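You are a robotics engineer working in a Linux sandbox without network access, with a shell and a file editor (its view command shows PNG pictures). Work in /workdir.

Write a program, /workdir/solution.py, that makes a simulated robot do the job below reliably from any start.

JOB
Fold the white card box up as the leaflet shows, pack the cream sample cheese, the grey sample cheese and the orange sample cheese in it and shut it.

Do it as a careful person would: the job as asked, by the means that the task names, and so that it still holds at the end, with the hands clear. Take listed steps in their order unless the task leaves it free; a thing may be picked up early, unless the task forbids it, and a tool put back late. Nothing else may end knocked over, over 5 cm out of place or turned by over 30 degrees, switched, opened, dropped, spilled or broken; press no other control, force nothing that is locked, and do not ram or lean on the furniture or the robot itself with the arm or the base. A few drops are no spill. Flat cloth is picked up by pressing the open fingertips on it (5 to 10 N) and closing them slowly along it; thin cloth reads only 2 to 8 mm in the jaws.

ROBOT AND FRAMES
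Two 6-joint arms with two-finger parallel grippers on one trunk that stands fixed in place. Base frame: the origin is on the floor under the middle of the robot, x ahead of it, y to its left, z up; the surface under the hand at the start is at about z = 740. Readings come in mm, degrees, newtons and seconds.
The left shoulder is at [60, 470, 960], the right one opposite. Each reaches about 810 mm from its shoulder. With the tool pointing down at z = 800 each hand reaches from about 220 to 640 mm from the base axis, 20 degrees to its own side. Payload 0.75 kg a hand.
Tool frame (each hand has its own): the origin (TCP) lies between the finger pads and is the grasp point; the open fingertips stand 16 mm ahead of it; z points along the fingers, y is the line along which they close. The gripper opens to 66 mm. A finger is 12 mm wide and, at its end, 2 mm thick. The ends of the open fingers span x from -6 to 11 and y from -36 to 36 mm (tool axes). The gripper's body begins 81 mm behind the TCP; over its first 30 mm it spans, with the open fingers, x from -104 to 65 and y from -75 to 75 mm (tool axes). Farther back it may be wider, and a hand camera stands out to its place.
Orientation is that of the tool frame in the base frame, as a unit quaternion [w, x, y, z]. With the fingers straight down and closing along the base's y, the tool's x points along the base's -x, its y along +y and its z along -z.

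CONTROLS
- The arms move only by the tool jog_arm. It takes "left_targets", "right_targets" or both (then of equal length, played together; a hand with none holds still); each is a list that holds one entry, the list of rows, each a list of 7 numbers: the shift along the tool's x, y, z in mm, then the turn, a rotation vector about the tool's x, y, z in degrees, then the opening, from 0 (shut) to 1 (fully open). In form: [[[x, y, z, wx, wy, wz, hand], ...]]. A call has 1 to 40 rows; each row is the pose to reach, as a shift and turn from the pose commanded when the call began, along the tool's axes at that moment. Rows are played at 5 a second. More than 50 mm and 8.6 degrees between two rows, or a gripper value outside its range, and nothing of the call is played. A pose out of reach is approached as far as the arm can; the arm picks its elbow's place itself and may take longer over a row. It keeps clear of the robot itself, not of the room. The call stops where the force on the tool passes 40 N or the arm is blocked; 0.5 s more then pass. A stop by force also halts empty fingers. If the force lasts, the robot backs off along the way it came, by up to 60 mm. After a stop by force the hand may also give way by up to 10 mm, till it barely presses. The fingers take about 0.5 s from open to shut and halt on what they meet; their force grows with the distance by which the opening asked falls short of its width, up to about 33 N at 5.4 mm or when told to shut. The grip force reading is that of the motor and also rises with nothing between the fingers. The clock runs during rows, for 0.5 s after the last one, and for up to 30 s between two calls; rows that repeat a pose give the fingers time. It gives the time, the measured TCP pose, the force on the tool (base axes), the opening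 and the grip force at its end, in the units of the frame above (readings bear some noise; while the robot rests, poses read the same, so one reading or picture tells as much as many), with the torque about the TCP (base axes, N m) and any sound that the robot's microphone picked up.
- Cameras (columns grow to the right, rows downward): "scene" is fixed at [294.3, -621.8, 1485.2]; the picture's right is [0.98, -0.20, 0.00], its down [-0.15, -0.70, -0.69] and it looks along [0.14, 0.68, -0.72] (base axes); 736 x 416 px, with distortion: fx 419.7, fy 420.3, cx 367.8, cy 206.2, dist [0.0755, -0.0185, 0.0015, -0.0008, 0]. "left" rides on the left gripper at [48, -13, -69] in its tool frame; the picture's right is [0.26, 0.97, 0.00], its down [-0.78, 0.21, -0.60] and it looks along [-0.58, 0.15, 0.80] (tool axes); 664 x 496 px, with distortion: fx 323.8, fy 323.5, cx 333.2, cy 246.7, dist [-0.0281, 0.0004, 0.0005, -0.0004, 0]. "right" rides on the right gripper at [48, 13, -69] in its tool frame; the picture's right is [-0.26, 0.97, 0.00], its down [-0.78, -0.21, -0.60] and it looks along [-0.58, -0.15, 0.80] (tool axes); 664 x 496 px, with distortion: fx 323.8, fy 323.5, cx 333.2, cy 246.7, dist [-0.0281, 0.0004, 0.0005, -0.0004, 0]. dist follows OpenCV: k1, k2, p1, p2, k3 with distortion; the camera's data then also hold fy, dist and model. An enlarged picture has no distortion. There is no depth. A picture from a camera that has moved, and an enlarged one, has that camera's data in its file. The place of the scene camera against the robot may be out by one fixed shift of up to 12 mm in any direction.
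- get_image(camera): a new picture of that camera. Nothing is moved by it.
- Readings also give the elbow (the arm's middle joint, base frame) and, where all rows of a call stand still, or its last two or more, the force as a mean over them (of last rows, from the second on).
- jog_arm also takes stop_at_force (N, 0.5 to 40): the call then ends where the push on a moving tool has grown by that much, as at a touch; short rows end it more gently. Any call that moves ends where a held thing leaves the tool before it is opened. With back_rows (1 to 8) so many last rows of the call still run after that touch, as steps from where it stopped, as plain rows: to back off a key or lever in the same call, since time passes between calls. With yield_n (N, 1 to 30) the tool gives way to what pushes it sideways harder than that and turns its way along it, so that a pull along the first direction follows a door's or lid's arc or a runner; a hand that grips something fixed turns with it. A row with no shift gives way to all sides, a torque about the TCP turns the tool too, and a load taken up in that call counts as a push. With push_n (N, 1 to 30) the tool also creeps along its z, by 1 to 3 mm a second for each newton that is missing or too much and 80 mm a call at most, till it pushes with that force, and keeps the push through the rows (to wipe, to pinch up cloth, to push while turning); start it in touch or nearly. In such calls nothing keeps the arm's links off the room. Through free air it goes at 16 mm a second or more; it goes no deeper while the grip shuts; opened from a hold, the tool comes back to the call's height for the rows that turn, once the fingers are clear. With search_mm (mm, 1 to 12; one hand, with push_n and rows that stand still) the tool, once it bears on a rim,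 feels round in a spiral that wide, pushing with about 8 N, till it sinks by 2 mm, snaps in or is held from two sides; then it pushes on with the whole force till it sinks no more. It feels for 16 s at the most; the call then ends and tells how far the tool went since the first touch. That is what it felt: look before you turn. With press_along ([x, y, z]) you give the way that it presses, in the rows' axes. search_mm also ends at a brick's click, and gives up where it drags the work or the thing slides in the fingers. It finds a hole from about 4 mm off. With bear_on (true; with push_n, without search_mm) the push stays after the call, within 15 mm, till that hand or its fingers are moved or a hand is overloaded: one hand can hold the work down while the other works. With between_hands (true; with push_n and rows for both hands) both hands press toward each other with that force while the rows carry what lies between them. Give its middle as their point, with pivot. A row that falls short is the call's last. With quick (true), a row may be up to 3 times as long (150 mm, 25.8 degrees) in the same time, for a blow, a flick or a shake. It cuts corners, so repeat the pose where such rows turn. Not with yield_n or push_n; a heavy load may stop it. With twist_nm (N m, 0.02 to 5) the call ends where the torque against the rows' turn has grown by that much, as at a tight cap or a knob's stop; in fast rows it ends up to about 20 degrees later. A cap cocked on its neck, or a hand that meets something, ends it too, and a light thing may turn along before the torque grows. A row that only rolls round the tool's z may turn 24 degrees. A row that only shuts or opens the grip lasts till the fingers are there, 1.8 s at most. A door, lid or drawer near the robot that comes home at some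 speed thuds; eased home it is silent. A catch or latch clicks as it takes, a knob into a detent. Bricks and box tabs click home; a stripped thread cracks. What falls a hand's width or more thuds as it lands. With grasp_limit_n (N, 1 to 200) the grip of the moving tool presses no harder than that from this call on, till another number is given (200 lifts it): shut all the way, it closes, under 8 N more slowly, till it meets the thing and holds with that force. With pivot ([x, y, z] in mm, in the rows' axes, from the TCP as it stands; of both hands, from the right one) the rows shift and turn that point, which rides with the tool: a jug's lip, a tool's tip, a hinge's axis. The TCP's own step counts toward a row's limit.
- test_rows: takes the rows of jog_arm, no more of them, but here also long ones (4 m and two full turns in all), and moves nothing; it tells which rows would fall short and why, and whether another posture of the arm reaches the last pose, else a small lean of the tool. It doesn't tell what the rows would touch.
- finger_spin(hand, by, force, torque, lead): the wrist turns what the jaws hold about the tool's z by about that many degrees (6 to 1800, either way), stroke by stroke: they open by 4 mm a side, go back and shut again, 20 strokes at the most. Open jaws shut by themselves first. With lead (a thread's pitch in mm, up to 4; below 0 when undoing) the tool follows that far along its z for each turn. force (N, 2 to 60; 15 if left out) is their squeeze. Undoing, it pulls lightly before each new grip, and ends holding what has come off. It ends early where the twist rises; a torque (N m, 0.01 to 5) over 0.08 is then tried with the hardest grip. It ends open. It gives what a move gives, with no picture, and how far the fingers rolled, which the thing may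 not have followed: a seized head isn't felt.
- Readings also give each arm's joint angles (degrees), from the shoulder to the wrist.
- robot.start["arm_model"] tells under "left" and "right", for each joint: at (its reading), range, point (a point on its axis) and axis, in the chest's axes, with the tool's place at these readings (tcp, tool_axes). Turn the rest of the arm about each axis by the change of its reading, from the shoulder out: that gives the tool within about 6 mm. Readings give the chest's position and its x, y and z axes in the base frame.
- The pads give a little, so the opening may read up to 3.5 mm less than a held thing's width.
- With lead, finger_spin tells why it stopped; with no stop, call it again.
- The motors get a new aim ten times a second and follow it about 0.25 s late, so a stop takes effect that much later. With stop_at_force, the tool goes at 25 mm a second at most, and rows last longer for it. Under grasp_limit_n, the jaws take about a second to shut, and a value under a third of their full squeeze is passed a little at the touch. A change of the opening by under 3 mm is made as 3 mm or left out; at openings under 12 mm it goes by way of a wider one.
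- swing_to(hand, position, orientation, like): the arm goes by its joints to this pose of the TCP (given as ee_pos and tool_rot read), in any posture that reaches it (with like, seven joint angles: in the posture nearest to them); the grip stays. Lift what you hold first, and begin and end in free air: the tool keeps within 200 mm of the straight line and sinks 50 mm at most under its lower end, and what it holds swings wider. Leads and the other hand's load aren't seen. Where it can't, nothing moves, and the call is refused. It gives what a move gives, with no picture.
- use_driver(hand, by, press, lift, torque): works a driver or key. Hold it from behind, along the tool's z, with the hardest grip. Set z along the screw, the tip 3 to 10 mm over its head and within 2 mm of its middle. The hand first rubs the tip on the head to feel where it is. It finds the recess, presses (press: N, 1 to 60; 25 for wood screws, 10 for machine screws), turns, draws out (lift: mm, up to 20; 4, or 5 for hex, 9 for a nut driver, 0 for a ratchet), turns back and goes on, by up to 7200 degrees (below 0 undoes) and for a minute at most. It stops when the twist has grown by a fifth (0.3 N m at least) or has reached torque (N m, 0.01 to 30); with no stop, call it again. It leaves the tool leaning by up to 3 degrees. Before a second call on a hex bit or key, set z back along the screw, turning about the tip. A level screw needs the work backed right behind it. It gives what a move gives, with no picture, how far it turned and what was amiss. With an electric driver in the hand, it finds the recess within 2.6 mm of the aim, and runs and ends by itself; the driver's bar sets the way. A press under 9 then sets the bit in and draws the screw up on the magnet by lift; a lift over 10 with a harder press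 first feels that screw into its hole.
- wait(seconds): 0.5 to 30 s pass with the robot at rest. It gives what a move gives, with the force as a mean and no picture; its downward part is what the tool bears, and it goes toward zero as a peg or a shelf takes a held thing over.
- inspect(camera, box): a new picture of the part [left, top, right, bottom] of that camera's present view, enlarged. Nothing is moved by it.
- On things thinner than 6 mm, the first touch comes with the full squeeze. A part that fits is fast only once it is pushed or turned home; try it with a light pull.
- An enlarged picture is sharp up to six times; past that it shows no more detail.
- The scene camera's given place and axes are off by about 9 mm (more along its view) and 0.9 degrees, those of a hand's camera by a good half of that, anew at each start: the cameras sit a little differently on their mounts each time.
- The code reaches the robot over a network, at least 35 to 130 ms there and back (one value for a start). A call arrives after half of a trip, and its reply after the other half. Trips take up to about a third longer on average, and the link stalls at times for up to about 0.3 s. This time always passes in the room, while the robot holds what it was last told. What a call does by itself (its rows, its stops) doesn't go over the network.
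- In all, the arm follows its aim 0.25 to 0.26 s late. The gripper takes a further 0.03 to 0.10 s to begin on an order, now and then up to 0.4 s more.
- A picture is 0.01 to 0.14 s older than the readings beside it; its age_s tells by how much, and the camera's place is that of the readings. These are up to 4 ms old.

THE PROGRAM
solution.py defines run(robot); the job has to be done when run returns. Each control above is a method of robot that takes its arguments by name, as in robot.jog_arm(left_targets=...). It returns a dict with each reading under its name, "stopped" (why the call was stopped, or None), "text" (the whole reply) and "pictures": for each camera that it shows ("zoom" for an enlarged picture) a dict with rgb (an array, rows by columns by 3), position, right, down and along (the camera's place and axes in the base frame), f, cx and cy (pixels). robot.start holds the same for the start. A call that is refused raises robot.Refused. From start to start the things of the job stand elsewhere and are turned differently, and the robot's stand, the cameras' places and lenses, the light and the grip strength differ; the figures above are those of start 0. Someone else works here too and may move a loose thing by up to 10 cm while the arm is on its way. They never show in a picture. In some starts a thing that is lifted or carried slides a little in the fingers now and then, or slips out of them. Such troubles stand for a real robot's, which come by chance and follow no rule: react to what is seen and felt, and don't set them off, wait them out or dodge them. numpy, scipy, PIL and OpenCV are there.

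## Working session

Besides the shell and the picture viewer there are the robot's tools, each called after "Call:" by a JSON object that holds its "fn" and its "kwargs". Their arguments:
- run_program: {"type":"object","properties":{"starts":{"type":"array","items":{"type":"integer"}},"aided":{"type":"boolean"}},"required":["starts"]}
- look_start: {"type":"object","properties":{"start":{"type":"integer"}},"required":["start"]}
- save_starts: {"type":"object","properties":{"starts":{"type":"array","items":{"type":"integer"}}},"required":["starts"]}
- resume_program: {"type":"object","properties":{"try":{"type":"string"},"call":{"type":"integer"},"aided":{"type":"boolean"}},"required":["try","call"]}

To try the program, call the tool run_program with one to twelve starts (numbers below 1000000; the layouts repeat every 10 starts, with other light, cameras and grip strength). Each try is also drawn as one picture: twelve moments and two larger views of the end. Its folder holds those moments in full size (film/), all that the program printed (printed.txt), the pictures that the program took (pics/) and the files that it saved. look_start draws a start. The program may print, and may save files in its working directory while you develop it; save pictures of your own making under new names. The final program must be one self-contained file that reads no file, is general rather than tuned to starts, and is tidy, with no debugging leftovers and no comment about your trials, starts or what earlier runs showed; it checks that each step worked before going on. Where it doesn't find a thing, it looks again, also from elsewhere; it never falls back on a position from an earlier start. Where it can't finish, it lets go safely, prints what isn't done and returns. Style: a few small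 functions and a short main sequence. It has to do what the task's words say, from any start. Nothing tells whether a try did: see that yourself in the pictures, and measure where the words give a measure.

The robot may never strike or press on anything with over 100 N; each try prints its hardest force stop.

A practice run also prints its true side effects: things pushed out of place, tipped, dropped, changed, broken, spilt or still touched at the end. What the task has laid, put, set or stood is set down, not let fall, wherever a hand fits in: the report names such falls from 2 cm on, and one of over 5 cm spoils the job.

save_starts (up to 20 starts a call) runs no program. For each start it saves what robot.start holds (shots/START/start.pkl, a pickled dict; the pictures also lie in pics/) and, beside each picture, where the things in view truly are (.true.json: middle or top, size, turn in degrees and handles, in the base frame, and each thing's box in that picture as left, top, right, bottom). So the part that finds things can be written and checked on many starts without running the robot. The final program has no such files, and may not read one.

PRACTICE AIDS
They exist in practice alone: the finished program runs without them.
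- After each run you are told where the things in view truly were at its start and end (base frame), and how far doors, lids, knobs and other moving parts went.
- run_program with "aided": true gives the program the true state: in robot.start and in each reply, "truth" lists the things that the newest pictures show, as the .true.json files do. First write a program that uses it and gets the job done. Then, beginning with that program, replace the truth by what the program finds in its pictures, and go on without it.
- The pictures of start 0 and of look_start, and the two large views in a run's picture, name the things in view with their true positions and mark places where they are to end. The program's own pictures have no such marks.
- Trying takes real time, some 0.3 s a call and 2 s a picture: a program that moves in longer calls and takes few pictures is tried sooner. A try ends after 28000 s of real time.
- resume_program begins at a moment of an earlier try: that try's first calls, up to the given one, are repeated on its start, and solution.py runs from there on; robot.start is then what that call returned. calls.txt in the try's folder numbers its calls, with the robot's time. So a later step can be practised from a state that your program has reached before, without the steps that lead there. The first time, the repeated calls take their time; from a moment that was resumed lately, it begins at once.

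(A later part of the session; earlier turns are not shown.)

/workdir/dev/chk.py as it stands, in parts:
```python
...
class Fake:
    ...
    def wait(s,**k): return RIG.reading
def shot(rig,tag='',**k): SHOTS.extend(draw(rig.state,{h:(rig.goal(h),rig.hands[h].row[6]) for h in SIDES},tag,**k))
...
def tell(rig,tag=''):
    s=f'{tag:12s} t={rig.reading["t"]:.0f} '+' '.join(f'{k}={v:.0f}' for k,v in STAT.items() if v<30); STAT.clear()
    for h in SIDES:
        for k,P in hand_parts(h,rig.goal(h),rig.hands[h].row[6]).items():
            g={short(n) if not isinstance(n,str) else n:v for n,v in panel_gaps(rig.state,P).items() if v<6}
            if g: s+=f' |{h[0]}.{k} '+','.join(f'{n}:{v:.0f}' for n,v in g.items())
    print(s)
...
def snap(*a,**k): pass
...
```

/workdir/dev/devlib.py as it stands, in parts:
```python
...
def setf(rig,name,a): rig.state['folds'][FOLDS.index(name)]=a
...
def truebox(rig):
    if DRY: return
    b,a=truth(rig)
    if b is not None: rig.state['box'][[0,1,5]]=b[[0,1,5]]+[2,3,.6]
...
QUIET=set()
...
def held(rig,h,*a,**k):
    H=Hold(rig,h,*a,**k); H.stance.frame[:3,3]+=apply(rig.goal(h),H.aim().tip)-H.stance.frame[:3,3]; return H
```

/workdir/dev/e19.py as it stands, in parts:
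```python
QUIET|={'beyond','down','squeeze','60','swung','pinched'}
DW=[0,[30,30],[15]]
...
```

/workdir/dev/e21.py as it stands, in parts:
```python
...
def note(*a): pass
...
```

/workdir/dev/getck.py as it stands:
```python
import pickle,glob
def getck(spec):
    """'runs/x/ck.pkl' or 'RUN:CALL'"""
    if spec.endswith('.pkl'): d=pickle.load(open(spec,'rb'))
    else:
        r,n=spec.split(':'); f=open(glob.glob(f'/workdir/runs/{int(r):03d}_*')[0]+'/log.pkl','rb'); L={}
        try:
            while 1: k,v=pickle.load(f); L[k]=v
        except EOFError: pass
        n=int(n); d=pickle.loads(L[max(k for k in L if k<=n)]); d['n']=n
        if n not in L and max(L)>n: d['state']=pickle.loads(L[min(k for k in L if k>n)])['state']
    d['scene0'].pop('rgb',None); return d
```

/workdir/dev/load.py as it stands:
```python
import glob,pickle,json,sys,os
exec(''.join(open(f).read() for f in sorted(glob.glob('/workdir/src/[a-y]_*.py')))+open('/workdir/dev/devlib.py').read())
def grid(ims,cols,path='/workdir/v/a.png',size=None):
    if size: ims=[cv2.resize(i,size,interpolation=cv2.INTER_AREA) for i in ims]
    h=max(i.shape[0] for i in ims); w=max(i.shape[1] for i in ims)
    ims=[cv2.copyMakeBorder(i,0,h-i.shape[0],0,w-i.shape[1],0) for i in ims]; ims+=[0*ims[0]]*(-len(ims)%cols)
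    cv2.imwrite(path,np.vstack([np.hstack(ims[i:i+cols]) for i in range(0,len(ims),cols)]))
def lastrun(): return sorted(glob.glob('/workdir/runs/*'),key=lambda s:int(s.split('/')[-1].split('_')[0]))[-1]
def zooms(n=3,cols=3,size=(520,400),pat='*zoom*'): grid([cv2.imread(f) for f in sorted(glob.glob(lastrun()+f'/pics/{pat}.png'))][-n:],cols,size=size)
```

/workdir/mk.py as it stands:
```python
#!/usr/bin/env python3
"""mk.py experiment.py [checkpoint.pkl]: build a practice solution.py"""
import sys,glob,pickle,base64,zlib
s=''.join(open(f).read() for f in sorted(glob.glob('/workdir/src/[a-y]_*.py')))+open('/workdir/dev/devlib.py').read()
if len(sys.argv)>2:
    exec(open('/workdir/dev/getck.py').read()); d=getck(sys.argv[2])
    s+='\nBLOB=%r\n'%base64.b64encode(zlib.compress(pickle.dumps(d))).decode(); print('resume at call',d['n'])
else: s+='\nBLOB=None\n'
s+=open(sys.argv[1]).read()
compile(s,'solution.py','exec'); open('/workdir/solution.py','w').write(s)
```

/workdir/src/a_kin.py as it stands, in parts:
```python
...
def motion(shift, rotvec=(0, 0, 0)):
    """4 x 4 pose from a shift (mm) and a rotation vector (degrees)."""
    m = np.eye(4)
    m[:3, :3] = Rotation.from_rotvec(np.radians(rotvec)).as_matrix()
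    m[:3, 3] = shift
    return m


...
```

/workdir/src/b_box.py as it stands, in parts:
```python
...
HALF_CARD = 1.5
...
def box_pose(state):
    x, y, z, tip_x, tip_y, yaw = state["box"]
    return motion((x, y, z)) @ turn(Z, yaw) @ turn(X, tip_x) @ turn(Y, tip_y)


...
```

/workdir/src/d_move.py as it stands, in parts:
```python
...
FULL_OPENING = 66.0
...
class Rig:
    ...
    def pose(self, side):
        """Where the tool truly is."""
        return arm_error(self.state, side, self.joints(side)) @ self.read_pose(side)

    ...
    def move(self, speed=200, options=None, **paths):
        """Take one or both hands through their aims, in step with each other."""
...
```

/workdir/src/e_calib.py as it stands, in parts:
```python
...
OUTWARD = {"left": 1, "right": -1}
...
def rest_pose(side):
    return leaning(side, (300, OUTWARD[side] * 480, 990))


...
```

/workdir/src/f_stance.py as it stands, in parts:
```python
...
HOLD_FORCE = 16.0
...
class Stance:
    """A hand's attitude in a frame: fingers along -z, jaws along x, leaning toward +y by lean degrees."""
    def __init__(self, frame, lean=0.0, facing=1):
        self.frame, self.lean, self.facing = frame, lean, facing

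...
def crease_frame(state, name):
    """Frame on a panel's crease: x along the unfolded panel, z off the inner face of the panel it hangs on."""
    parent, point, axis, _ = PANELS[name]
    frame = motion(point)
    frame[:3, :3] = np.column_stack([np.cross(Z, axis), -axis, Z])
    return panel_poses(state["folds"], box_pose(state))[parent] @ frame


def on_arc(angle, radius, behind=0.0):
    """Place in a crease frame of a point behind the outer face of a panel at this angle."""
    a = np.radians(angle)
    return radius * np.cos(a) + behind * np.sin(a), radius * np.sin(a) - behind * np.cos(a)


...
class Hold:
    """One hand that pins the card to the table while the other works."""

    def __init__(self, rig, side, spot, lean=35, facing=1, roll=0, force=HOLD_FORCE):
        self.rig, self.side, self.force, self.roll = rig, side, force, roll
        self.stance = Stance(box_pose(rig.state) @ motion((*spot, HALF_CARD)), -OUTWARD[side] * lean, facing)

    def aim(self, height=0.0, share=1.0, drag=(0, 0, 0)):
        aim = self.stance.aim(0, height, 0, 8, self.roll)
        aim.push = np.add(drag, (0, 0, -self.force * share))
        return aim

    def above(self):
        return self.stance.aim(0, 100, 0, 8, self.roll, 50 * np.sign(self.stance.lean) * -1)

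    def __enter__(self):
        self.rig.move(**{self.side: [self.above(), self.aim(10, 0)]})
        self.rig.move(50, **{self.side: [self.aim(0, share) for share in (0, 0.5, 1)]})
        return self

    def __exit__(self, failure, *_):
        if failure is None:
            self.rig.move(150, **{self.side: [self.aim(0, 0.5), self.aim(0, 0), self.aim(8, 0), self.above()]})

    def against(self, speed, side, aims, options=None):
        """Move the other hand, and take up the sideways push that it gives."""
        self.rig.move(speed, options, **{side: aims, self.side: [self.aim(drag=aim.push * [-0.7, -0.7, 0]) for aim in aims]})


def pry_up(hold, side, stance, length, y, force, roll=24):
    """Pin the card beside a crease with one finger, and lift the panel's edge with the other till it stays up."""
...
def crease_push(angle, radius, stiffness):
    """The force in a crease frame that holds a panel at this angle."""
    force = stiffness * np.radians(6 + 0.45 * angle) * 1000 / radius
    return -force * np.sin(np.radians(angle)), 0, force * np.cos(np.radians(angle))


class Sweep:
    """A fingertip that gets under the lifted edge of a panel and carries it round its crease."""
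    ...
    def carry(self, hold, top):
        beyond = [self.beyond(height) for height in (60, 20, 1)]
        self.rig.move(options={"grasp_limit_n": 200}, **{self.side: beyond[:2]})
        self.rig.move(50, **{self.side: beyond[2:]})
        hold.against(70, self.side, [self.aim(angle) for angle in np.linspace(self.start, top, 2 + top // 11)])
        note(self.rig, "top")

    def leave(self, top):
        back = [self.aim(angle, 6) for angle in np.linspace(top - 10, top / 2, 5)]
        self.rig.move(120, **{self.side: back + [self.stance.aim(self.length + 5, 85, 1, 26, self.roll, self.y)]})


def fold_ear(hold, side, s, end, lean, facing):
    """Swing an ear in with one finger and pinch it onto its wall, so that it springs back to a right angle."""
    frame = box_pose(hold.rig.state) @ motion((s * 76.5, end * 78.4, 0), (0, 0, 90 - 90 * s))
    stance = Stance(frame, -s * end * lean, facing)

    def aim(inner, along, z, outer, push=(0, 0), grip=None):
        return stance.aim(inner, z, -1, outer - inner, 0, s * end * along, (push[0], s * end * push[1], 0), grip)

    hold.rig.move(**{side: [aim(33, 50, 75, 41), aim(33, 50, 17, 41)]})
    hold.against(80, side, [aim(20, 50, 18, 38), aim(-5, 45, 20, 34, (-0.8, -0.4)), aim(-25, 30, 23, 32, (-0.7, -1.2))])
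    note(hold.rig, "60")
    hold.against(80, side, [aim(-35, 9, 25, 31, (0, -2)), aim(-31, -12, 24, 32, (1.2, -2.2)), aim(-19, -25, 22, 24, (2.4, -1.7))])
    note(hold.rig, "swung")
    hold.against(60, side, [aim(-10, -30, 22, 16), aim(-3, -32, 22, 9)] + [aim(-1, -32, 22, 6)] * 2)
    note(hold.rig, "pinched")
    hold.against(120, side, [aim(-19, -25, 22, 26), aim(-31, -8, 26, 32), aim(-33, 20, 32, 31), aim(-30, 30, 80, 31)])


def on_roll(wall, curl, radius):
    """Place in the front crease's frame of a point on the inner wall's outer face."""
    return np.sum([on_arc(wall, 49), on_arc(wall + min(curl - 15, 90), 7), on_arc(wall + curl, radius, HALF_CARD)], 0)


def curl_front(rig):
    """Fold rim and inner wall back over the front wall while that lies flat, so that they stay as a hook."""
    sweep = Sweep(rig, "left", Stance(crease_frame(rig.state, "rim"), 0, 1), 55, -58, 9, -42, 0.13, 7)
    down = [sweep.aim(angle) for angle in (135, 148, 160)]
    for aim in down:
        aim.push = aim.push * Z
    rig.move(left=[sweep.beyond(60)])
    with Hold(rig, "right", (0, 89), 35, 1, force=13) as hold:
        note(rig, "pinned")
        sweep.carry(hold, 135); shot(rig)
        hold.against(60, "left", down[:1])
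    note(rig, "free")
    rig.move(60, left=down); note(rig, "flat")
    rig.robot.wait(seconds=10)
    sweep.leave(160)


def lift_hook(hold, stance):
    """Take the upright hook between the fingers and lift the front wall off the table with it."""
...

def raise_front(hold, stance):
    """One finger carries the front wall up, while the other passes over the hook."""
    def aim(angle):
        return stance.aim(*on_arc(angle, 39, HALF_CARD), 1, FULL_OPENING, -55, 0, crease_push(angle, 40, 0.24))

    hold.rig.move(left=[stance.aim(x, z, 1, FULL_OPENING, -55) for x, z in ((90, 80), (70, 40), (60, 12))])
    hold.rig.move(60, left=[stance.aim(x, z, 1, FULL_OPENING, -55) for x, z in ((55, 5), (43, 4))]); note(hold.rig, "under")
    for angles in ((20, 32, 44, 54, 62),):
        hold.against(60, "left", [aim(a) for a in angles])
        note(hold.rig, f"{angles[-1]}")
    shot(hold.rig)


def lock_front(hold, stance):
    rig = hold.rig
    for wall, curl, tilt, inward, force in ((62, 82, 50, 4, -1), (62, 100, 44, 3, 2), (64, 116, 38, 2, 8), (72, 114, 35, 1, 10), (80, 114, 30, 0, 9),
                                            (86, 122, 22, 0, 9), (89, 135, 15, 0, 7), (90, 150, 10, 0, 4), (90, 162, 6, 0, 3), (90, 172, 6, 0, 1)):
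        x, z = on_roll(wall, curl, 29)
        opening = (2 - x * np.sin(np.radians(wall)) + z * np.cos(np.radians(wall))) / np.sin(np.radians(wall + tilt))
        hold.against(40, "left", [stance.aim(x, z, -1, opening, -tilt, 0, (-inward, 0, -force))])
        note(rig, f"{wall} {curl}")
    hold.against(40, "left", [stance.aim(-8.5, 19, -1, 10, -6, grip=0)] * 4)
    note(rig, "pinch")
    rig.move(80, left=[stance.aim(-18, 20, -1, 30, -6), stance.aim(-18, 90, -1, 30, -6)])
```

View /workdir/start0/pics/000_scene.png

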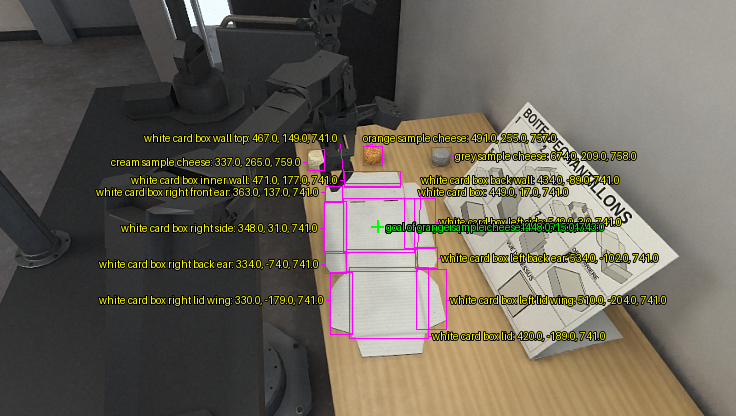

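View /workdir/runs/040_start0/film.png

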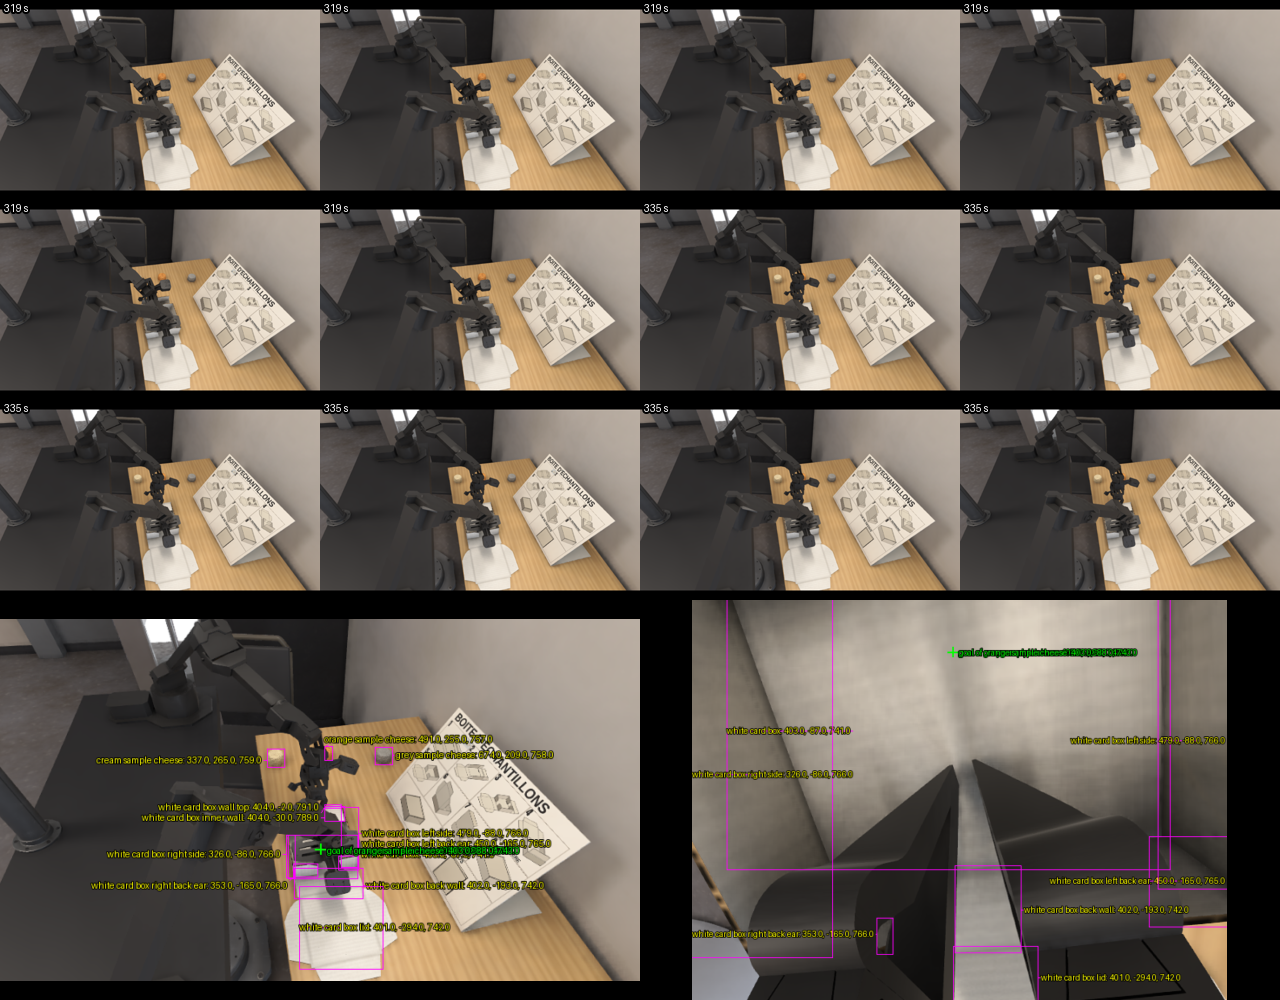

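```bash
cd /workdir; for r in 035 036 038; do echo == $r; cut -c1-170 runs/${r}_start0/printed.txt; done; cat dev/t11.py | head -50
```

```text
== 035
  [52] rolled w=51.1 F=9.4 [-7.4  2.9] [39.7 22.1] [401. -76.   1.] s+=28
[56]   top t=110 box [396 -78 741   0  -2] s+=136 be+=-2 fe+=-2 |l e[-4 -1 -1] F[-5  3 20] w9 |r e[-1  0  4] F[13  4  3] w26
[58] far up t=128 box [396 -78 741   0  -2] s+=82 be+=-1 fe+=-1 |l e[-4 -2 -1] F[ 2 -1 18] w9 |r e[-1 -2 -5] F[-16  -8   1] w26
  [63] rolled w=55.1 F=11.1 [-9.7  2.4] [41.1 23.8] [396. -78.  -2.] s-=31 s+=82
[67]   top t=144 box [401 -77 741   0   0] s-=141 be-=-11 fe-=-11 |l e[-1  0 -1] F[ 0  3 17] w9 |r e[ 5 -2  3] F[-15 -11  14] w26
[70] near up t=207 box [402 -76 741   0   0] s-=88 fe-=-13 be-=-13 |r e[-2  0  3] F[ 6  8 -4] w26
[75] ear t=218 box [402 -76 741   0   0] be-=91 s-=82 |r e[ 0 -1  5] F[ 7  4 -6] w63
[80] ear t=226 box [403 -76 741   0   1] be+=90 s+=78 |l e[ 0  0 -1] F[ 4 -3 18] w9 |r e[-1 -1  1] F[11  5 -6] w63
[90] ear t=253 box [403 -76 741   0   1] fe-=92 |l e[-1  0  1] F[ 6 -8 -7] w63 |r e[-1  0 -1] F[ 4  2 19] w8
[95] ear t=262 box [404 -76 741   0   0] fe+=91 |l e[-1  1 -3] F[12 -9 -7] w61 |r e[-1 -1 -1] F[ 1  2 21] w8
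FAILED the arm was stopped: stopped in row 7 (left hand): the force on the tool passed its limit at 40 N (the readings are from after the stop); the commanded pose is now
== 036
  [100] rolled w=53.8 F=11.0 [-3.9  2.4] [42.1 30.3] [404. -76.   0.] inner=30 rim=11 fe+=91 be-=91 be+=90 s-=82 s+=79 fe-=102
[101] pried t=275 box [404 -76 741   0   0] inner=9 be-=91 be+=90 s-=82 s+=79 fe+=91 fe-=92 |l e[-1 -1 -1] F[  9 -16  -4] w64 |r e[-1  0  0] F[-4 -5 20] w8
[103]   beyond t=278 box [404 -76 741   0   0]  |l e[ 1  1 -1] F[ 1 -2  8] w64
[104]   top t=282 box [404 -76 741   0   0] inner=22 rim=10 front=70 |l e[2 1 0] F[-9 16  3] w37 |r e[ 0  0 -1] F[-1 -1 21] w8
[105] swept t=284 box [404 -76 741   0   0] inner=12 front=32 rim=2 |l e[-1  3 -1] F[ 0  0 -6] w26 |r e[-1  0  0] F[ 5  4 20] w8
[107]   35 42 t=288 box [404 -76 741   0   0] front=46 |l e[-2 -1 -4] F[-2  3 -6] w14
[108]   48 55 t=290 box [404 -76 741   0   0] front=65 |l e[-2 -1 -1] F[-1  3 -8] w13
[109]   56 80 t=291 box [404 -76 741   0   0] front=80 |l e[ 0  0 -1] F[-7 10  4] w14
[110]   60 103 t=292 box [404 -76 741   0   0] inner=12 front=90 |l e[-1  1 -1] F[-4  7  7] w14 |r e[-1  0 -1] F[-2 -3 20] w8
[111]   62 118 t=293 box [404 -76 741   0   0] front=96 fe+=125 fe-=144 s+=77 |l e[ 0 -1  5] F[-8 12 16] w20 |r e[ 0  0 -1] F[-1 -4 19] w8
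[112]   70 122 t=294 box [404 -76 741   0   0] rim=6 front=104 s-=72 fe+=150 fe-=152 s+=71 |l e[ 0 -2  6] F[-7 12 18] w30
[113]   80 127 t=295 box [404 -76 741   0   0] rim=13 front=109 s-=66 fe+=155 fe-=156 s+=66 |l e[0 0 9] F[-13  20  22] w40 |r e[ 0 -1 -1] F[ 0 -4 19] w8
[114]   90 132 t=296 box [404 -77 741   0   0] rim=61 front=112 fe+=157 s-=61 fe-=158 s+=61 |l e[ 0  0 11] F[-14  20  23] w35
[118]   145 t=302 box [404 -76 741   0   0] rim=54 front=125 fe+=160 fe-=161 s+=44 s-=44 |l e[ 0 -8 16] F[-8 11 16] w28
[119]   160 t=303 box [404 -75 741   0   0] fe+=156 fe-=157 s+=41 s-=41 |l e[  0 -14  20] F[-6  6 15] w21
[120]   172 t=304 box [404 -73 741   0   0] fe+=154 fe-=154 |l e[  0 -17  23] F[  7 -15  13] w16
[121]   pinch t=306 box [404 -67 741   0   0] rim=35 |l e[  0 -17  26] F[-1 -5 12] w0
[122] done t=308 box [406 -89 741   0   1] rim=31 front=75 fe+=91 fe-=93 s+=62 s-=63 |l e[ 0  2 -3] F[ 0 -1 -6] w30
== 038
[105]   pinned t=282 box [403 -76 742   0   1] fe+=89 inner=9 s-=84 s+=80 be-=91 be+=90 |l e[-1  1 -4] F[ 0 -2  4] w64 |r e[0 1 0] F[-3 -2 13] w7
[108]   top t=288 box [402 -77 742   0   1] inner=30 rim=100 |l e[ 3 -2  3] F[-7  7  8] w15 |r e[ 0  1 -1] F[-5 -8 16] w7
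[110]   free t=291 box [402 -77 742   0   1] rim=104 |l e[ 3 -4  2] F[-5  2  8] w14 |r e[ 1 -2  0] F[10  9 -5] w8
[111]   flat t=292 box [402 -77 742   0   1] fe+=92 inner=27 rim=132 |l e[ 2  1 -2] F[-9  8  7] w13 |r e[ 0 -2  0] F[ 9  8 -5] w8
[113] curled t=305 box [401 -87 741   0   0] inner=14 rim=80 |l e[0 2 0] F[11 -8 -5] w26 |r e[-1 -3  1] F[ 5  5 -4] w8
[118]   grasped t=313 box [401 -87 741   0   0] inner=10 be-=88 fe-=92 |l e[-4  0 -3] F[-3  4  6] w2 |r e[0 0 0] F[-3 -4 19] w8
[119]   lifted t=315 box [402 -86 742   0  -1] rim=63 front=39 |l e[-2  2 -3] F[-10  23  -1] w2
[121]   let go t=321 box [402 -86 741   0  -1] rim=71 front=19 |l e[-1 -3  1] F[  5 -10  -4] w50
[123]   under t=326 box [402 -86 741   0  -1] rim=98 inner=16 front=23 |l e[13 11 -1] F[-9 14  9] w66
[124]   48 t=328 box [403 -86 741   0  -1] inner=14 rim=81 front=46 |l e[ 1  1 -4] F[  1   3 -12] w66
[125]   72 t=329 box [403 -86 741   0  -1] rim=76 front=73 fe+=97 |l e[ 1  0 -2] F[ 0  4 -8] w66
[126]   88 t=330 box [403 -86 741   0  -1] rim=63 front=92 fe-=103 fe+=114 |l e[-1 -1  1] F[-10  16   5] w66
[130]   105 t=337 box [ 396 -131  742    0    1] inner=14 rim=87 front=13 fe+=91 fe-=92 |l e[-3  4 -8] F[-9 10  4] w42
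[131]   125 t=338 box [ 396 -131  742    0    1] rim=74 front=21 |l e[-2  4 -9] F[-10  14   3] w35
[132]   145 t=339 box [ 398 -130  742    0    0] front=24 |l e[-1  3 -7] F[-10  15   3] w27
[133]   160 t=341 box [ 398 -129  742    0    0] rim=72 |l e[ 0  2 -6] F[-11  18   3] w20
[134]   172 t=342 box [ 398 -130  742    0    0] front=15 |l e[ 0  1 -9] F[ 12 -16  -4] w15
[135]   pinch t=343 box [ 398 -132  742    0    0] inner=2 front=23 |l e[ 1 -2  0] F[ 12 -17  -2] w7
[136] done t=345 box [ 397 -128  741    0    0] inner=9 rim=68 front=29 |l e[-1  2 -2] F[ 1  0 -7] w30
exec(open('/workdir/dev/load.py').read())
ims=[]
for k in range(10):
    d=pickle.load(open(f'shots/{k}/start.pkl','rb')); v=View('scene',d['pictures']['scene'])
    T=json.load(open(f'shots/{k}/pics/000_scene.true.json')); T=T if isinstance(T,list) else T['things']
    b=[t for t in T if t['name']=='white card box'][0]
    st=first_state(); st['box'][[0,1,5]]=*b['centre'][:2],b['yaw']%360-180
    st,_=fit(st,[v],{'scene':[10,10,10,1,1,1,.4]},reaches=(10,6,4,2.5))
    xs=np.arange(150,760,2.); ys=np.arange(420,-560,-2.)
    P=np.stack([*np.meshgrid(xs,ys),np.full((len(ys),len(xs)),740.)],-1)
    im=cv2.remap(v.rgb,np.float32(v.project(st,P)),None,1).astype(np.uint8)[...,::-1].copy()
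    wood=(im[...,2].astype(float)/(im[...,0]+10.)>1.5)&(im[...,2]>70)
    e=[int(xs[np.argmax(wood[int((420-y)/2)])]) for y in (-450,-400,-300,-200,-100,0,100)]
    print(k,b['centre'][:2],e,'camera',v.pose[:3,3].round())
    st['box'][[0,1,5]]=400,-75,0
    for n in PANELS:
        o=apply(box_pose(st),np.c_[PANELS[n][3],np.zeros(len(PANELS[n][3]))]); cv2.polylines(im,[np.int32(np.c_[(o[:,0]-150)/2,(420-o[:,1])/2])],True,(255,0,0),1)
    ims.append(im)
grid(ims,5)
```

```bash
cd /workdir; python3 - <<'E'
import re
s=open('src/f_stance.py').read()
a=s.index('def fold_ear'); b=s.index('def on_roll')
s=s[:a]+'''def fold_ear(hold, side, s, end, pinch):
    """Swing an ear in with one finger and pinch it toward its wall, so that it springs back to a right angle."""
    frame = box_pose(hold.rig.state) @ motion((s * 76.5, end * 78.4, 0), (0, 0, 90 - 90 * s))
    stance = Stance(frame, -s * end * 42, s)

    def aim(inner, along, z, outer, push=(0, 0)):
        return stance.aim(inner, z, -1, outer - inner, 0, s * end * along, (push[0], s * end * push[1], 0))

    hold.rig.move(**{side: [aim(33, 50, 75, 41), aim(33, 50, 17, 41)]})
    hold.against(80, side, [aim(20, 50, 18, 38), aim(-5, 45, 20, 34, (-0.8, -0.4)), aim(-25, 30, 23, 32, (-0.7, -1.2)),
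                            aim(-35, 9, 25, 28, (0, -2)), aim(-33, -12, 24, 14, (1, -2.2)), aim(-23, -25, 22, 3, (0, -1.7))])
    note(hold.rig, "swung")
    hold.against(60, side, [aim(1 - pinch, -31, 22, 1, (-2, -0.5))] * 4)
    note(hold.rig, "pinched")
    hold.against(80, side, [aim(-22, -25, 22, 1, (-2, -1)), aim(-30, -16, 26, 1, (-3, -1))])
    note(hold.rig, "nudged")
    hold.against(80, side, [aim(-30, -12, 55, 1, (-1, 0)), aim(-30, 20, 85, 10)])


'''+s[b:]
a=s.index('def raise_front')
s=s[:a]+'''def raise_front(hold, stance):
    """One finger carries the front wall up, while the other passes over the hook."""
    def aim(angle):
        return stance.aim(*on_arc(angle, 39, HALF_CARD), 1, FULL_OPENING, np.interp(angle, (60, 88), (-55, -40)), 0,
                          crease_push(angle, 40, 0.24 * min(1, 70 / angle)))

    hold.rig.move(left=[stance.aim(x, z, 1, FULL_OPENING, -55) for x, z in ((90, 80), (70, 40), (60, 12))])
    hold.rig.move(60, left=[stance.aim(x, z, 1, FULL_OPENING, -55) for x, z in ((55, 5), (43, 4))]); note(hold.rig, "under")
    for angles in ((20, 32, 44, 54, 62), (74, 87)):
        hold.against(60, "left", [aim(a) for a in angles])
        note(hold.rig, f"{angles[-1]}")
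    shot(hold.rig)


def lock_front(hold, stance):
    """One finger keeps the front wall upright, while the other presses the inner wall down and home."""
    rig, bias = hold.rig, 0.0
    for curl, push in ((65, (-6, 0)), (85, (-6, 0)), (100, (-4, -4)), (115, (-1, -9)), (130, (0, -11)), (145, (0, -9)), (160, (0, -6)), (172, (0, -3))):
        x, z = on_roll(90, curl, 30)
        drop = max(z - 39, 0)
        aim = stance.aim(x, z, -1, np.hypot(1.5 - x, drop), -np.degrees(np.arctan2(drop, 1.5 - x)), 0, (push[0] + bias, 0, push[1]))
        hold.against(40, "left", [aim])
        error = stance.frame[:3, 0] @ (rig.pose("left") - aim.pose)[:3, 3]
        bias = np.clip(bias - 0.3 * error, -3, 3)
        note(rig, f"{curl} {bias:.1f}")
    hold.against(40, "left", [stance.aim(-8.5, 17, -1, 10, 0, grip=0)] * 4)
    note(rig, "pinch")
    rig.move(80, left=[stance.aim(-18, 20, -1, 30), stance.aim(-18, 90, -1, 30)])
'''
open('src/f_stance.py','w').write(s)
E
cat > dev/e22.py <<'E'
QUIET|={'beyond','down','squeeze','60','rolled','pinned','free','grasped'}
def main(rig):
    hold=held(rig,'left',(0,45),35,-1); truebox(rig)
    for s,pry,force,lean in ((1,4,19,30),(-1,0,12,-8)):
        pry_up(hold,'right',Stance(crease_frame(rig.state,('side',s)),pry,s),49.5,-50*s,force); truebox(rig)
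        sw=Sweep(rig,'right',Stance(crease_frame(rig.state,('side',s)),lean,s),49.5,-51*s,12)
        sw.carry(hold,145); a=sw.aim(150); a.push=a.push+(0,0,-3); hold.against(40,'right',[a]); note(rig,'peak'); rig.reading=rig.robot.wait(seconds=30); note(rig,'dwelt'); sw.leave(145)
        setf(rig,('side',s),86); tell(rig,'up'); truebox(rig)
    for s in (-1,1):
        fold_ear(hold,'right',s,-1,7); setf(rig,('back ear',s),90); tell(rig,'ear'); truebox(rig)
    hold.__exit__(None); rig.move(left=[Stance(box_pose(rig.state),-40,1).aim(0,90,0,8,0,130)])
    with Hold(rig,'right',(0,-25),20,1) as hold:
        truebox(rig)
        for s in (-1,1):
            fold_ear(hold,'left',s,1,14); setf(rig,('front ear',s),82); tell(rig,'ear'); truebox(rig)
        pry_up(hold,'left',Stance(crease_frame(rig.state,'rim'),-24,1),54.1,-12,10,roll=34); tell(rig,'pried'); truebox(rig)
    curl_front(rig); setf(rig,'rim',80); setf(rig,'inner',14); tell(rig,'curled'); truebox(rig)
    with Hold(rig,'right',(0,-45),20,1) as hold:
        truebox(rig)
        lift_hook(hold,Stance(crease_frame(rig.state,'front'),-22,1)); truebox(rig)
        st=Stance(crease_frame(rig.state,'front'),0,1); raise_front(hold, st); lock_front(hold,st); tell(rig,'done')
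    rig.move(left=[rest_pose('left')],right=[rest_pose('right')]); snap(rig,130)
E
dev/ck dev/e22.py 34:47 | cut -c1-200; ./mk.py dev/e22.py 34:47
```

```text
  top        t=110 rq5=28  
  top        t=129 rstand=25 rq4=25 rq5=20  
up           t=132 rq5=22  
  swung      t=137 rq4=25 rq5=28   
  swung      t=166 lstand=21 lq4=23   
  pinched    t=167 lq4=23   
  nudged     t=168 lq4=24   
ear          t=170 lq4=25  
pried        t=190 lq4=21 lq1=24 hh=19  
  top        t=204 hh=28   |r.body be+:3,be-:3
  flat       t=208 hh=28 
  lifted     t=219 hh=25  
  under      t=226 ltable=20 lq4=28   
  62         t=228 ltable=28   
  100 3.0    t=233 hh=29  
  115 3.0    t=234 lq1=28 hh=9  
  130 3.0    t=235 lq1=28 hh=9  
  145 3.0    t=235 lq1=28 hh=10   
  160 3.0    t=236 lq1=29 hh=11   
  172 3.0    t=237 lq1=30 hh=14   
  pinch      t=238 lq1=30 hh=16   
done         t=240 hh=17  
resume at call 47
```

```bash
cd /workdir; sed -i "s/Hold(rig,'right',(0,-45),20,1)/Hold(rig,'right',(0,-50),26,1)/" dev/e22.py; python3 dev/chk.py dev/e22.py 34:47 | tail -14| cut -c1-200; ./mk.py dev/e22.py 34:47
```

```text
  let go     t=221  |r.f+ floor:1,be+:-1 |r.f- floor:1,be-:-1
  under      t=226 ltable=20 lq4=28 |l.f+ front:2,rim:-1,inner:-1 |r.f+ floor:1,be+:-1 |r.f- floor:1,be-:-1
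  62         t=228 ltable=28 |l.f+ inner:-1 |r.f+ floor:1,be+:-1 |r.f- floor:1,be-:-1
  87         t=229  |l.f+ inner:2 |r.f+ floor:1,be+:-1 |r.f- floor:1,be-:-1
  65 3.0     t=230  |l.f+ inner:1 |r.f+ floor:1,be+:-1 |r.f- floor:1,be-:-1
  85 3.0     t=232  |r.f+ floor:1,be+:-1 |r.f- floor:1,be-:-1
  100 3.0    t=233  |r.f+ floor:1,be+:-1 |r.f- floor:1,be-:-1
  115 3.0    t=234 lq1=28 hh=24 |r.f+ floor:1,be+:-1 |r.f- floor:1,be-:-1
  130 3.0    t=235 lq1=28 hh=23 |r.f+ floor:1,be+:-1 |r.f- floor:1,be-:-1
  145 3.0    t=235 lq1=28 hh=24 |l.f+ fe+:5,fe-:6 |r.f+ floor:1,be+:-1 |r.f- floor:1,be-:-1
  160 3.0    t=236 lq1=29 hh=27 |l.f+ fe+:4,fe-:5 |r.f+ floor:1,be+:-1 |r.f- floor:1,be-:-1
  172 3.0    t=237 lq1=30 hh=30 |l.f+ fe+:4,fe-:5 |r.f+ floor:1,be+:-1 |r.f- floor:1,be-:-1
  pinch      t=238 lq1=30 |l.f+ fe+:3,fe-:4 |r.f+ floor:1,be+:-1 |r.f- floor:1,be-:-1
done         t=240  |r.f+ floor:1,be+:-1 |r.f- floor:1,be-:-1
resume at call 47
```

Call:
{"fn": "resume_program", "kwargs": {"try": "034_start0", "call": 47, "aided": true}}

```text
start 0: the program ran to its end; ended at 290 s after 70 calls; force stops 0; side effects: none; picture: runs/041_start0/film.png
truly, at the start (base frame, mm): white card box middle [449.0, 17.0, 741.0], turned 172.0 degrees; cream sample cheese middle [337.0, 265.0, 759.0], turned 144.0 degrees; white card box inside top [448.0, 15.0, 743.0], turned 172.0 degrees; grey sample cheese middle [674.0, 209.0, 758.0], turned 148.0 degrees; orange sample cheese middle [491.0, 255.0, 757.0], turned -140.0 degrees; white card box right back ear middle [334.0, -74.0, 741.0], turned to 0.0 degrees (shut 90.0, open 0.0); white card box back wall middle [434.0, -89.0, 741.0], turned to -0.0 degrees (shut 90.0, open 0.0); white card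 box right side middle [348.0, 31.0, 741.0], turned to -0.0 degrees (shut 90.0, open 0.0); white card box right lid wing middle [330.0, -179.0, 741.0], turned to 0.0 degrees (shut 90.0, open 0.0); white card box lid middle [420.0, -189.0, 741.0], turned to 0.0 degrees (shut 90.0, open 0.0); white card box left back ear middle [534.0, -102.0, 741.0], turned to 0.0 degrees (shut 90.0, open 0.0); white card box inner wall middle [471.0, 177.0, 741.0], turned to 0.0 degrees (shut 90.0, open 0.0); white card box right front ear middle [363.0, 137.0, 741.0], turned to -0.0 degrees (shut 90.0, open 0.0); white card box left lid wing middle [510.0, -204.0, 741.0], turned to 0.0 degrees (shut 90.0, open 0.0); white card box wall top middle [467.0, 149.0, 741.0], turned to -0.0 degrees (shut 90.0, open 0.0); white card box left side middle [549.0, 3.0, 741.0], turned to -0.0 degrees (shut 90.0, open 0.0)
truly, at the end (base frame, mm): white card box middle [380.0, -107.0, 742.0], turned 176.0 degrees; cream sample cheese middle [337.0, 265.0, 759.0], turned 144.0 degrees; white card box inside top [380.0, -109.0, 743.0], turned 176.0 degrees; grey sample cheese middle [674.0, 209.0, 758.0], turned 148.0 degrees; white card box inner wall middle [392.0, 44.0, 764.0], turned to 13.1 degrees (shut 90.0, open 0.0); white card box wall top middle [391.0, 26.0, 744.0], turned to 36.8 degrees (shut 90.0, open 0.0); white card box left front ear middle [438.0, -23.0, 768.0], turned to 70.1 degrees (shut 90.0, open 0.0); white card box front wall middle [389.0, -1.0, 742.0], turned to 0.2 degrees (shut 90.0, open 0.0); white card box right front ear middle [339.0, -17.0, 766.0], turned to 74.5 degrees (shut 90.0, open 0.0); white card box left side middle [458.0, -113.0, 766.0], turned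 to 86.0 degrees (shut 90.0, open 0.0); white card box right side middle [304.0, -101.0, 766.0], turned to 90.2 degrees (shut 90.0, open 0.0); white card box left back ear middle [425.0, -189.0, 768.0], turned to 90.1 degrees (shut 90.0, open 0.0); white card box right back ear middle [326.0, -181.0, 766.0], turned to 90.2 degrees (shut 90.0, open 0.0); white card box back wall middle [372.0, -213.0, 742.0], turned to -0.0 degrees (shut 90.0, open 0.0); white card box lid middle [364.0, -313.0, 741.0], turned to 0.0 degrees (shut 90.0, open 0.0); white card box left lid wing middle [455.0, -324.0, 742.0], turned to 0.6 degrees (shut 90.0, open 0.0)
truly, parts that move: white card box right back ear turns from 90 (shut) to 0 (open) degrees: 0 at the start, -48 to 172 on the way, 90.2 at the end; white card box back wall turns from 90 (shut) to 0 (open) degrees: -0 at the start, -1.2 to 0.2 on the way, -0 at the end; white card box right side turns from 90 (shut) to 0 (open) degrees: -0 at the start, -0 to 151.5 on the way, 90.2 at the end; white card box right lid wing turns from 90 (shut) to 0 (open) degrees: 0 at the start, 0 to 0.2 on the way, 0.2 at the end; white card box lid turns from 90 (shut) to 0 (open) degrees: 0 at the start, -0.4 to 0.2 on the way, 0 at the end; white card box left back ear turns from 90 (shut) to 0 (open) degrees: 0 at the start, -20.8 to 172 on the way, 90.1 at the end; white card box inner wall turns from 90 (shut) to 0 (open) degrees: 0 at the start, -0.1 to 31 on the way, 13.1 at the end; white card box right front ear turns from 90 (shut) to 0 (open) degrees: -0 at the start, -48 to 166.4 on the way, 74.5 at the end
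8 741   0  -3] s+=86 be+=-8 fe+=-8 |r e[ 0 -2 -3] F[-17  -7   1] w26
[73]   top t=170 box [402 -76 741   0   0] s-=140 be-=-9 fe-=-9 |l e[ 0  1 -1] F[ 0  6 17] w8 |r e[ 7 -2  4] F[-11  -9  15] w14
[74]   peak t=172 box [402 -76 741   0   0] s-=146 be-=-24 fe-=-24 |r e[ 8 -2  4] F[-9 -8 16] w13
[75]   dwelt t=202 box [402 -76 741   0   0] be-=-48 s-=152 fe-=-48 |r e[ 9 -2  1] F[-3 -1 10] w13
[76] up t=204 box [402 -76 741   0   0] s-=90 fe-=-25 be-=-25 |l e[ 0  0 -1] F[ 4 -1 19] w8 |r e[1 2 3] F[ 6  8 -4] w26
[78]   swung t=210 box [402 -76 741   0   0] be-=151 s-=83 |r e[-2  1  1] F[-7 -6  5] w26
[79]   pinched t=212 box [402 -76 741   0   0] be-=172 s-=95 |r e[ 4 -4  0] F[4 0 3] w8
[80]   nudged t=213 box [403 -77 741   0   0] be-=137 s-=93 |r e[3 0 2] F[ 4  7 -5] w31
[81] ear t=215 box [403 -77 741   0   0] be-=91 s-=91 |r e[0 1 4] F[ 7  5 -6] w40
[83]   swung t=219 box [403 -77 741   0   0] be+=150 |r e[1 3 1] F[-9 -8  4] w26
[84]   pinched t=220 box [403 -77 741   0   0] be+=172 s+=91 |r e[-1 -1  0] F[-10  -9   7] w8
[85]   nudged t=221 box [400 -78 741   0  -2] be+=144 s+=93 |l e[-1 -1 -1] F[-2  0 17] w9 |r e[-6  7  1] F[13  8 -8] w32
[86] ear t=224 box [400 -78 741   0  -2] be+=91 s+=86 |r e[ 0 -3  2] F[ 9  5 -6] w41
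[93]   swung t=246 box [400 -78 741   0  -2] fe-=150 s-=81 |l e[-1 -1  0] F[-4  9  5] w26 |r e[ 0 -2  0] F[-7 -7 21] w7
[94]   pinched t=247 box [400 -78 741   0  -2] fe-=166 s-=92 |l e[ 3  1 -1] F[-9 12  7] w13
[95]   nudged t=248 box [400 -78 741   0  -2] fe-=134 |l e[ 4  1 -2] F[  5 -11  -4] w31
[96] ear t=250 box [401 -77 741   0  -2] fe-=88 |l e[-1 -1  1] F[ 7 -9 -6] w40 |r e[ 0 -1  0] F[-2 -4 20] w7
[98]   swung t=254 box [401 -77 741   0  -3] fe+=146 s+=89 |l e[ 1  1 -2] F[-12  14   4] w26 |r e[ 0 -1 -1] F[-2 -5 21] w7
[99]   pinched t=256 box [401 -76 741   0  -2] fe+=166 s+=92 |l e[ 2  4 -3] F[-10  14   4] w12 |r e[0 0 0] F[-7 -7 21] w7
[100]   nudged t=257 box [396 -71 741   0   2] fe+=145 |l e[-8 -5 -5] F[ 18 -15 -10] w32 |r e[-3  5  0] F[-7 -3 18] w7
[101] ear t=258 box [395 -70 741   0   3] fe+=87 s+=86 |l e[-1  2 -3] F[ 13 -10  -5] w40 |r e[-3  6  0] F[-2 -1 18] w7
[107] pried t=271 box [395 -70 741   0   3] inner=10 |l e[-1 -1 -1] F[  8 -14  -4] w64
[114]   top t=286 box [384 -81 743   1  -3] inner=26 rim=72 fe+=72 fe-=78 s+=90 s-=92 |l e[5 3 6] F[-12  19  16] w15 |r e[ 1  2 -1] F[ 0 -1 15] w6
FAILED the arm was stopped: stopped in row 3 (left hand): the held thing left the tool; the commanded pose is now the measured one
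```

```bash
cd /workdir; cut -c1-175 runs/041_start0/printed.txt | head -8; tail -22 runs/041_start0/calls.txt | cut -c1-120; ls runs/041_start0/film
```

```text
[61]   top t=121 box [396 -78 741   0  -2] s+=136 be+=-3 fe+=-3 |l e[-3 -1 -1] F[-4  2 20] w9 |r e[-1  0  5] F[12  4  5] w14
[62]   peak t=122 box [396 -78 741   0  -2] s+=140 be+=-9 fe+=-9 |r e[-1  1  6] F[10  4  8] w13
[63]   dwelt t=152 box [396 -78 741   0  -3] s+=144 be+=-21 fe+=-21 |l e[-3 -2 -1] F[-6  3 20] w9 |r e[-3  0  4] F[4 0 7] w14
[64] up t=154 box [396 -78 741   0  -3] s+=86 be+=-8 fe+=-8 |r e[ 0 -2 -3] F[-17  -7   1] w26
[73]   top t=170 box [402 -76 741   0   0] s-=140 be-=-9 fe-=-9 |l e[ 0  1 -1] F[ 0  6 17] w8 |r e[ 7 -2  4] F[-11  -9  15] w14
[74]   peak t=172 box [402 -76 741   0   0] s-=146 be-=-24 fe-=-24 |r e[ 8 -2  4] F[-9 -8 16] w13
[75]   dwelt t=202 box [402 -76 741   0   0] be-=-48 s-=152 fe-=-48 |r e[ 9 -2  1] F[-3 -1 10] w13
[76] up t=204 box [402 -76 741   0   0] s-=90 fe-=-25 be-=-25 |l e[ 0  0 -1] F[ 4 -1 19] w8 |r e[1 2 3] F[ 6  8 -4] w26
96 249.8 s jog_arm
97 251.8 s jog_arm
98 254.2 s jog_arm
99 255.7 s jog_arm
100 256.7 s jog_arm
101 258.3 s jog_arm
102 262.4 s jog_arm
103 263.4 s jog_arm
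104 264.8 s jog_arm
105 266.2 s jog_arm
106 269.4 s jog_arm
107 271.3 s jog_arm
108 273.3 s jog_arm
109 275.9 s jog_arm
110 277.7 s jog_arm
111 279.1 s jog_arm
112 280.4 s jog_arm
113 281.4 s jog_arm
114 285.6 s jog_arm
115 286.4 s jog_arm
116 288.4 s jog_arm
117 290.1 s jog_arm
00_93s.png
01_98s.png
02_109s.png
03_116s.png
04_152s.png
05_172s.png
06_202s.png
07_226s.png
08_238s.png
09_252s.png
10_280s.png
11_290s.png
```

View /workdir/runs/041_start0/film.png

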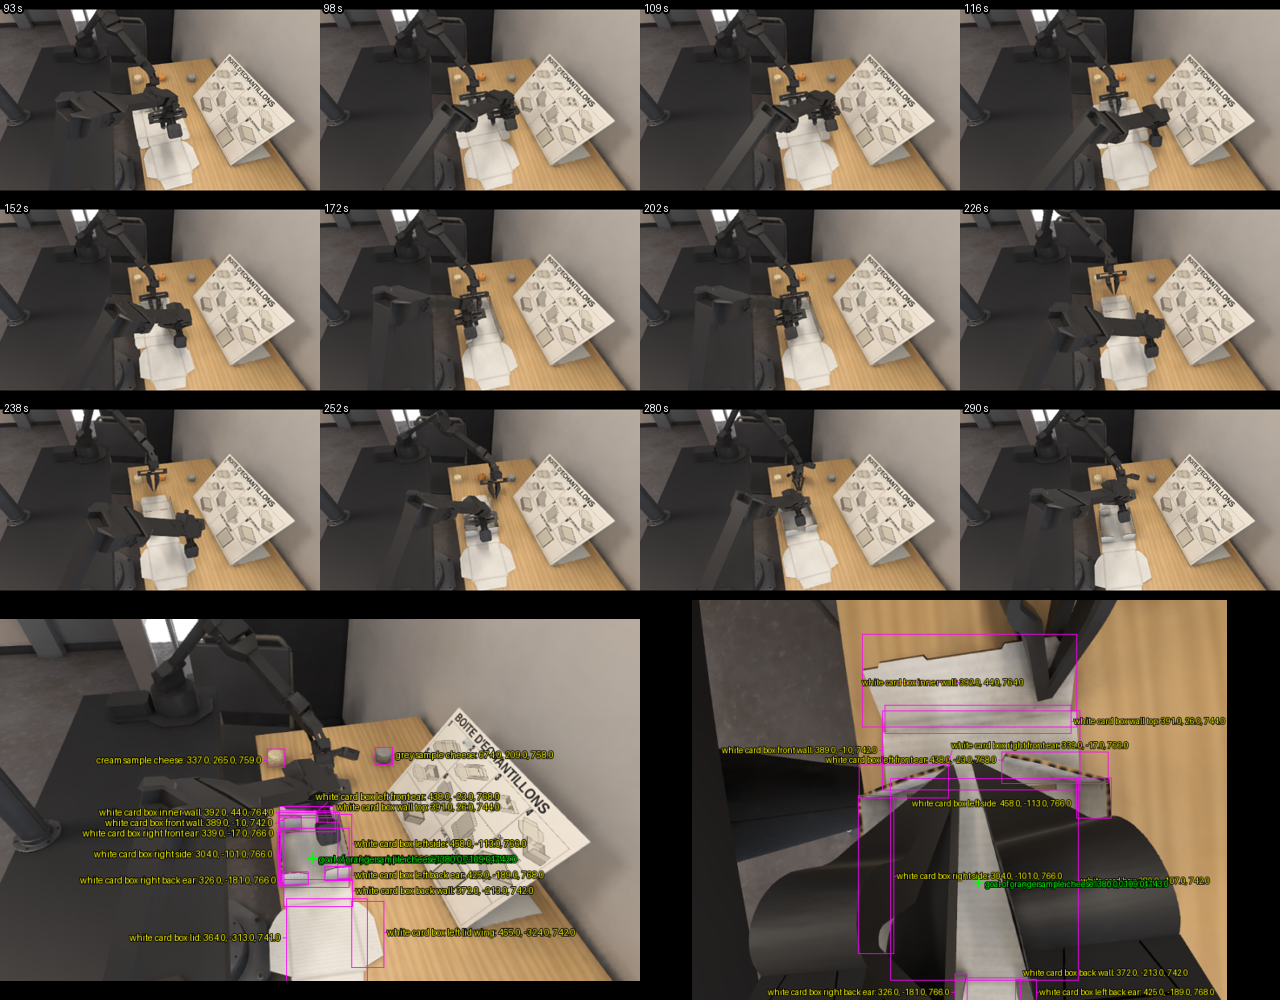

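```bash
cd /workdir; python3 - <<'E'
s=open('src/f_stance.py').read()
s=s.replace('''    hold.against(60, side, [aim(1 - pinch, -31, 22, 1, (-2, -0.5))] * 4)
    note(hold.rig, "pinched")
    hold.against(80, side, [aim(-22, -25, 22, 1, (-2, -1)), aim(-30, -16, 26, 1, (-3, -1))])
    note(hold.rig, "nudged")
    hold.against(80, side, [aim(-30, -12, 55, 1, (-1, 0)), aim(-30, 20, 85, 10)])''','''    hold.against(60, side, [aim(1 - pinch, -31, 22, 1, (-1, -0.5))] * 4)
    note(hold.rig, "pinched")
    hold.against(80, side, [aim(-23, -25, 22, 1.5, (0, -1)), aim(-29, -16, 28, 2, (0.5, -1))])
    note(hold.rig, "nudged")
    hold.against(80, side, [aim(-29, -12, 55, 2), aim(-30, 20, 85, 10)])''')
s=s.replace('''    def __init__(self, rig, side, spot, lean=35, facing=1, roll=0, force=HOLD_FORCE):
        self.rig, self.side, self.force, self.roll = rig, side, force, roll
''','''    def __init__(self, rig, side, spot, lean=35, facing=1, force=HOLD_FORCE, run_in=0):
        self.rig, self.side, self.force, self.run_in = rig, side, force, run_in
''')
s=s.replace('''    def aim(self, height=0.0, share=1.0, drag=(0, 0, 0)):
        aim = self.stance.aim(0, height, 0, 8, self.roll)
''','''    def aim(self, height=0.0, share=1.0, drag=(0, 0, 0), short=0.0):
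        aim = self.stance.aim(0, height, 0, 8, 0, OUTWARD[self.side] * short)
''')
s=s.replace('''        return self.stance.aim(0, 100, 0, 8, self.roll, 50 * np.sign(self.stance.lean) * -1)
''','''        return self.aim(100, 0, short=50 + self.run_in)
''')
s=s.replace("[self.above(), self.aim(10, 0)]})\n        self.rig.move(50, **{self.side: [self.aim(0, share) for share in (0, 0.5, 1)]})","[self.above(), self.aim(10, 0, short=self.run_in)]})\n        self.rig.move(50, **{self.side: [self.aim(8, 0)] + [self.aim(0, share) for share in (0, 0.5, 1)]})")
s=s.replace("self.aim(8, 0), self.above()]})","self.aim(8, 0), self.aim(10, 0, short=self.run_in), self.above()]})")
s=s.replace('Hold(rig, "right", (0, 89), 35, 1, force=13)','Hold(rig, "right", (0, 89), 35, 1, force=13, run_in=30)')
open('src/f_stance.py','w').write(s)
s=open('dev/e22.py').read()
a=s.index("    for s,pry"); b=s.index("    for s in (-1,1):")
s=s[:a]+"    setf(rig,('side',-1),88)\n"+s[b:]
s=s.replace("fold_ear(hold,'left',s,1,14)","fold_ear(hold,'left',s,1,22)").replace("'pinned',","'swung',")
open('dev/e23.py','w').write(s)
E
dev/ck dev/e23.py 41:76 | cut -c1-200; ./mk.py dev/e23.py 41:76
```

```text
  pinched    t=212 rstand=20 rq4=21 rq5=19    
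  pinched    t=246 lstand=29 lq4=27   
  nudged     t=247 lq4=27   
ear          t=249 lq4=28  
pried        t=269 lq4=23 lq1=25 hh=19  
  pinned     t=278    |r.body be+:3,be-:4
  top        t=283 hh=28   |r.body be+:3,be-:4
  flat       t=288 hh=28 
  under      t=305 ltable=20   
  62         t=307 ltable=28   
  115 3.0    t=313 lq1=26 hh=24  
  130 3.0    t=314 lq1=27 hh=23  
  145 3.0    t=314 lq1=27 hh=24   
  160 3.0    t=315 lq1=28 hh=27   
  172 3.0    t=316 lq1=28 hh=30   
  pinch      t=318 lq1=29   
done         t=319 lq1=29  
resume at call 76
```

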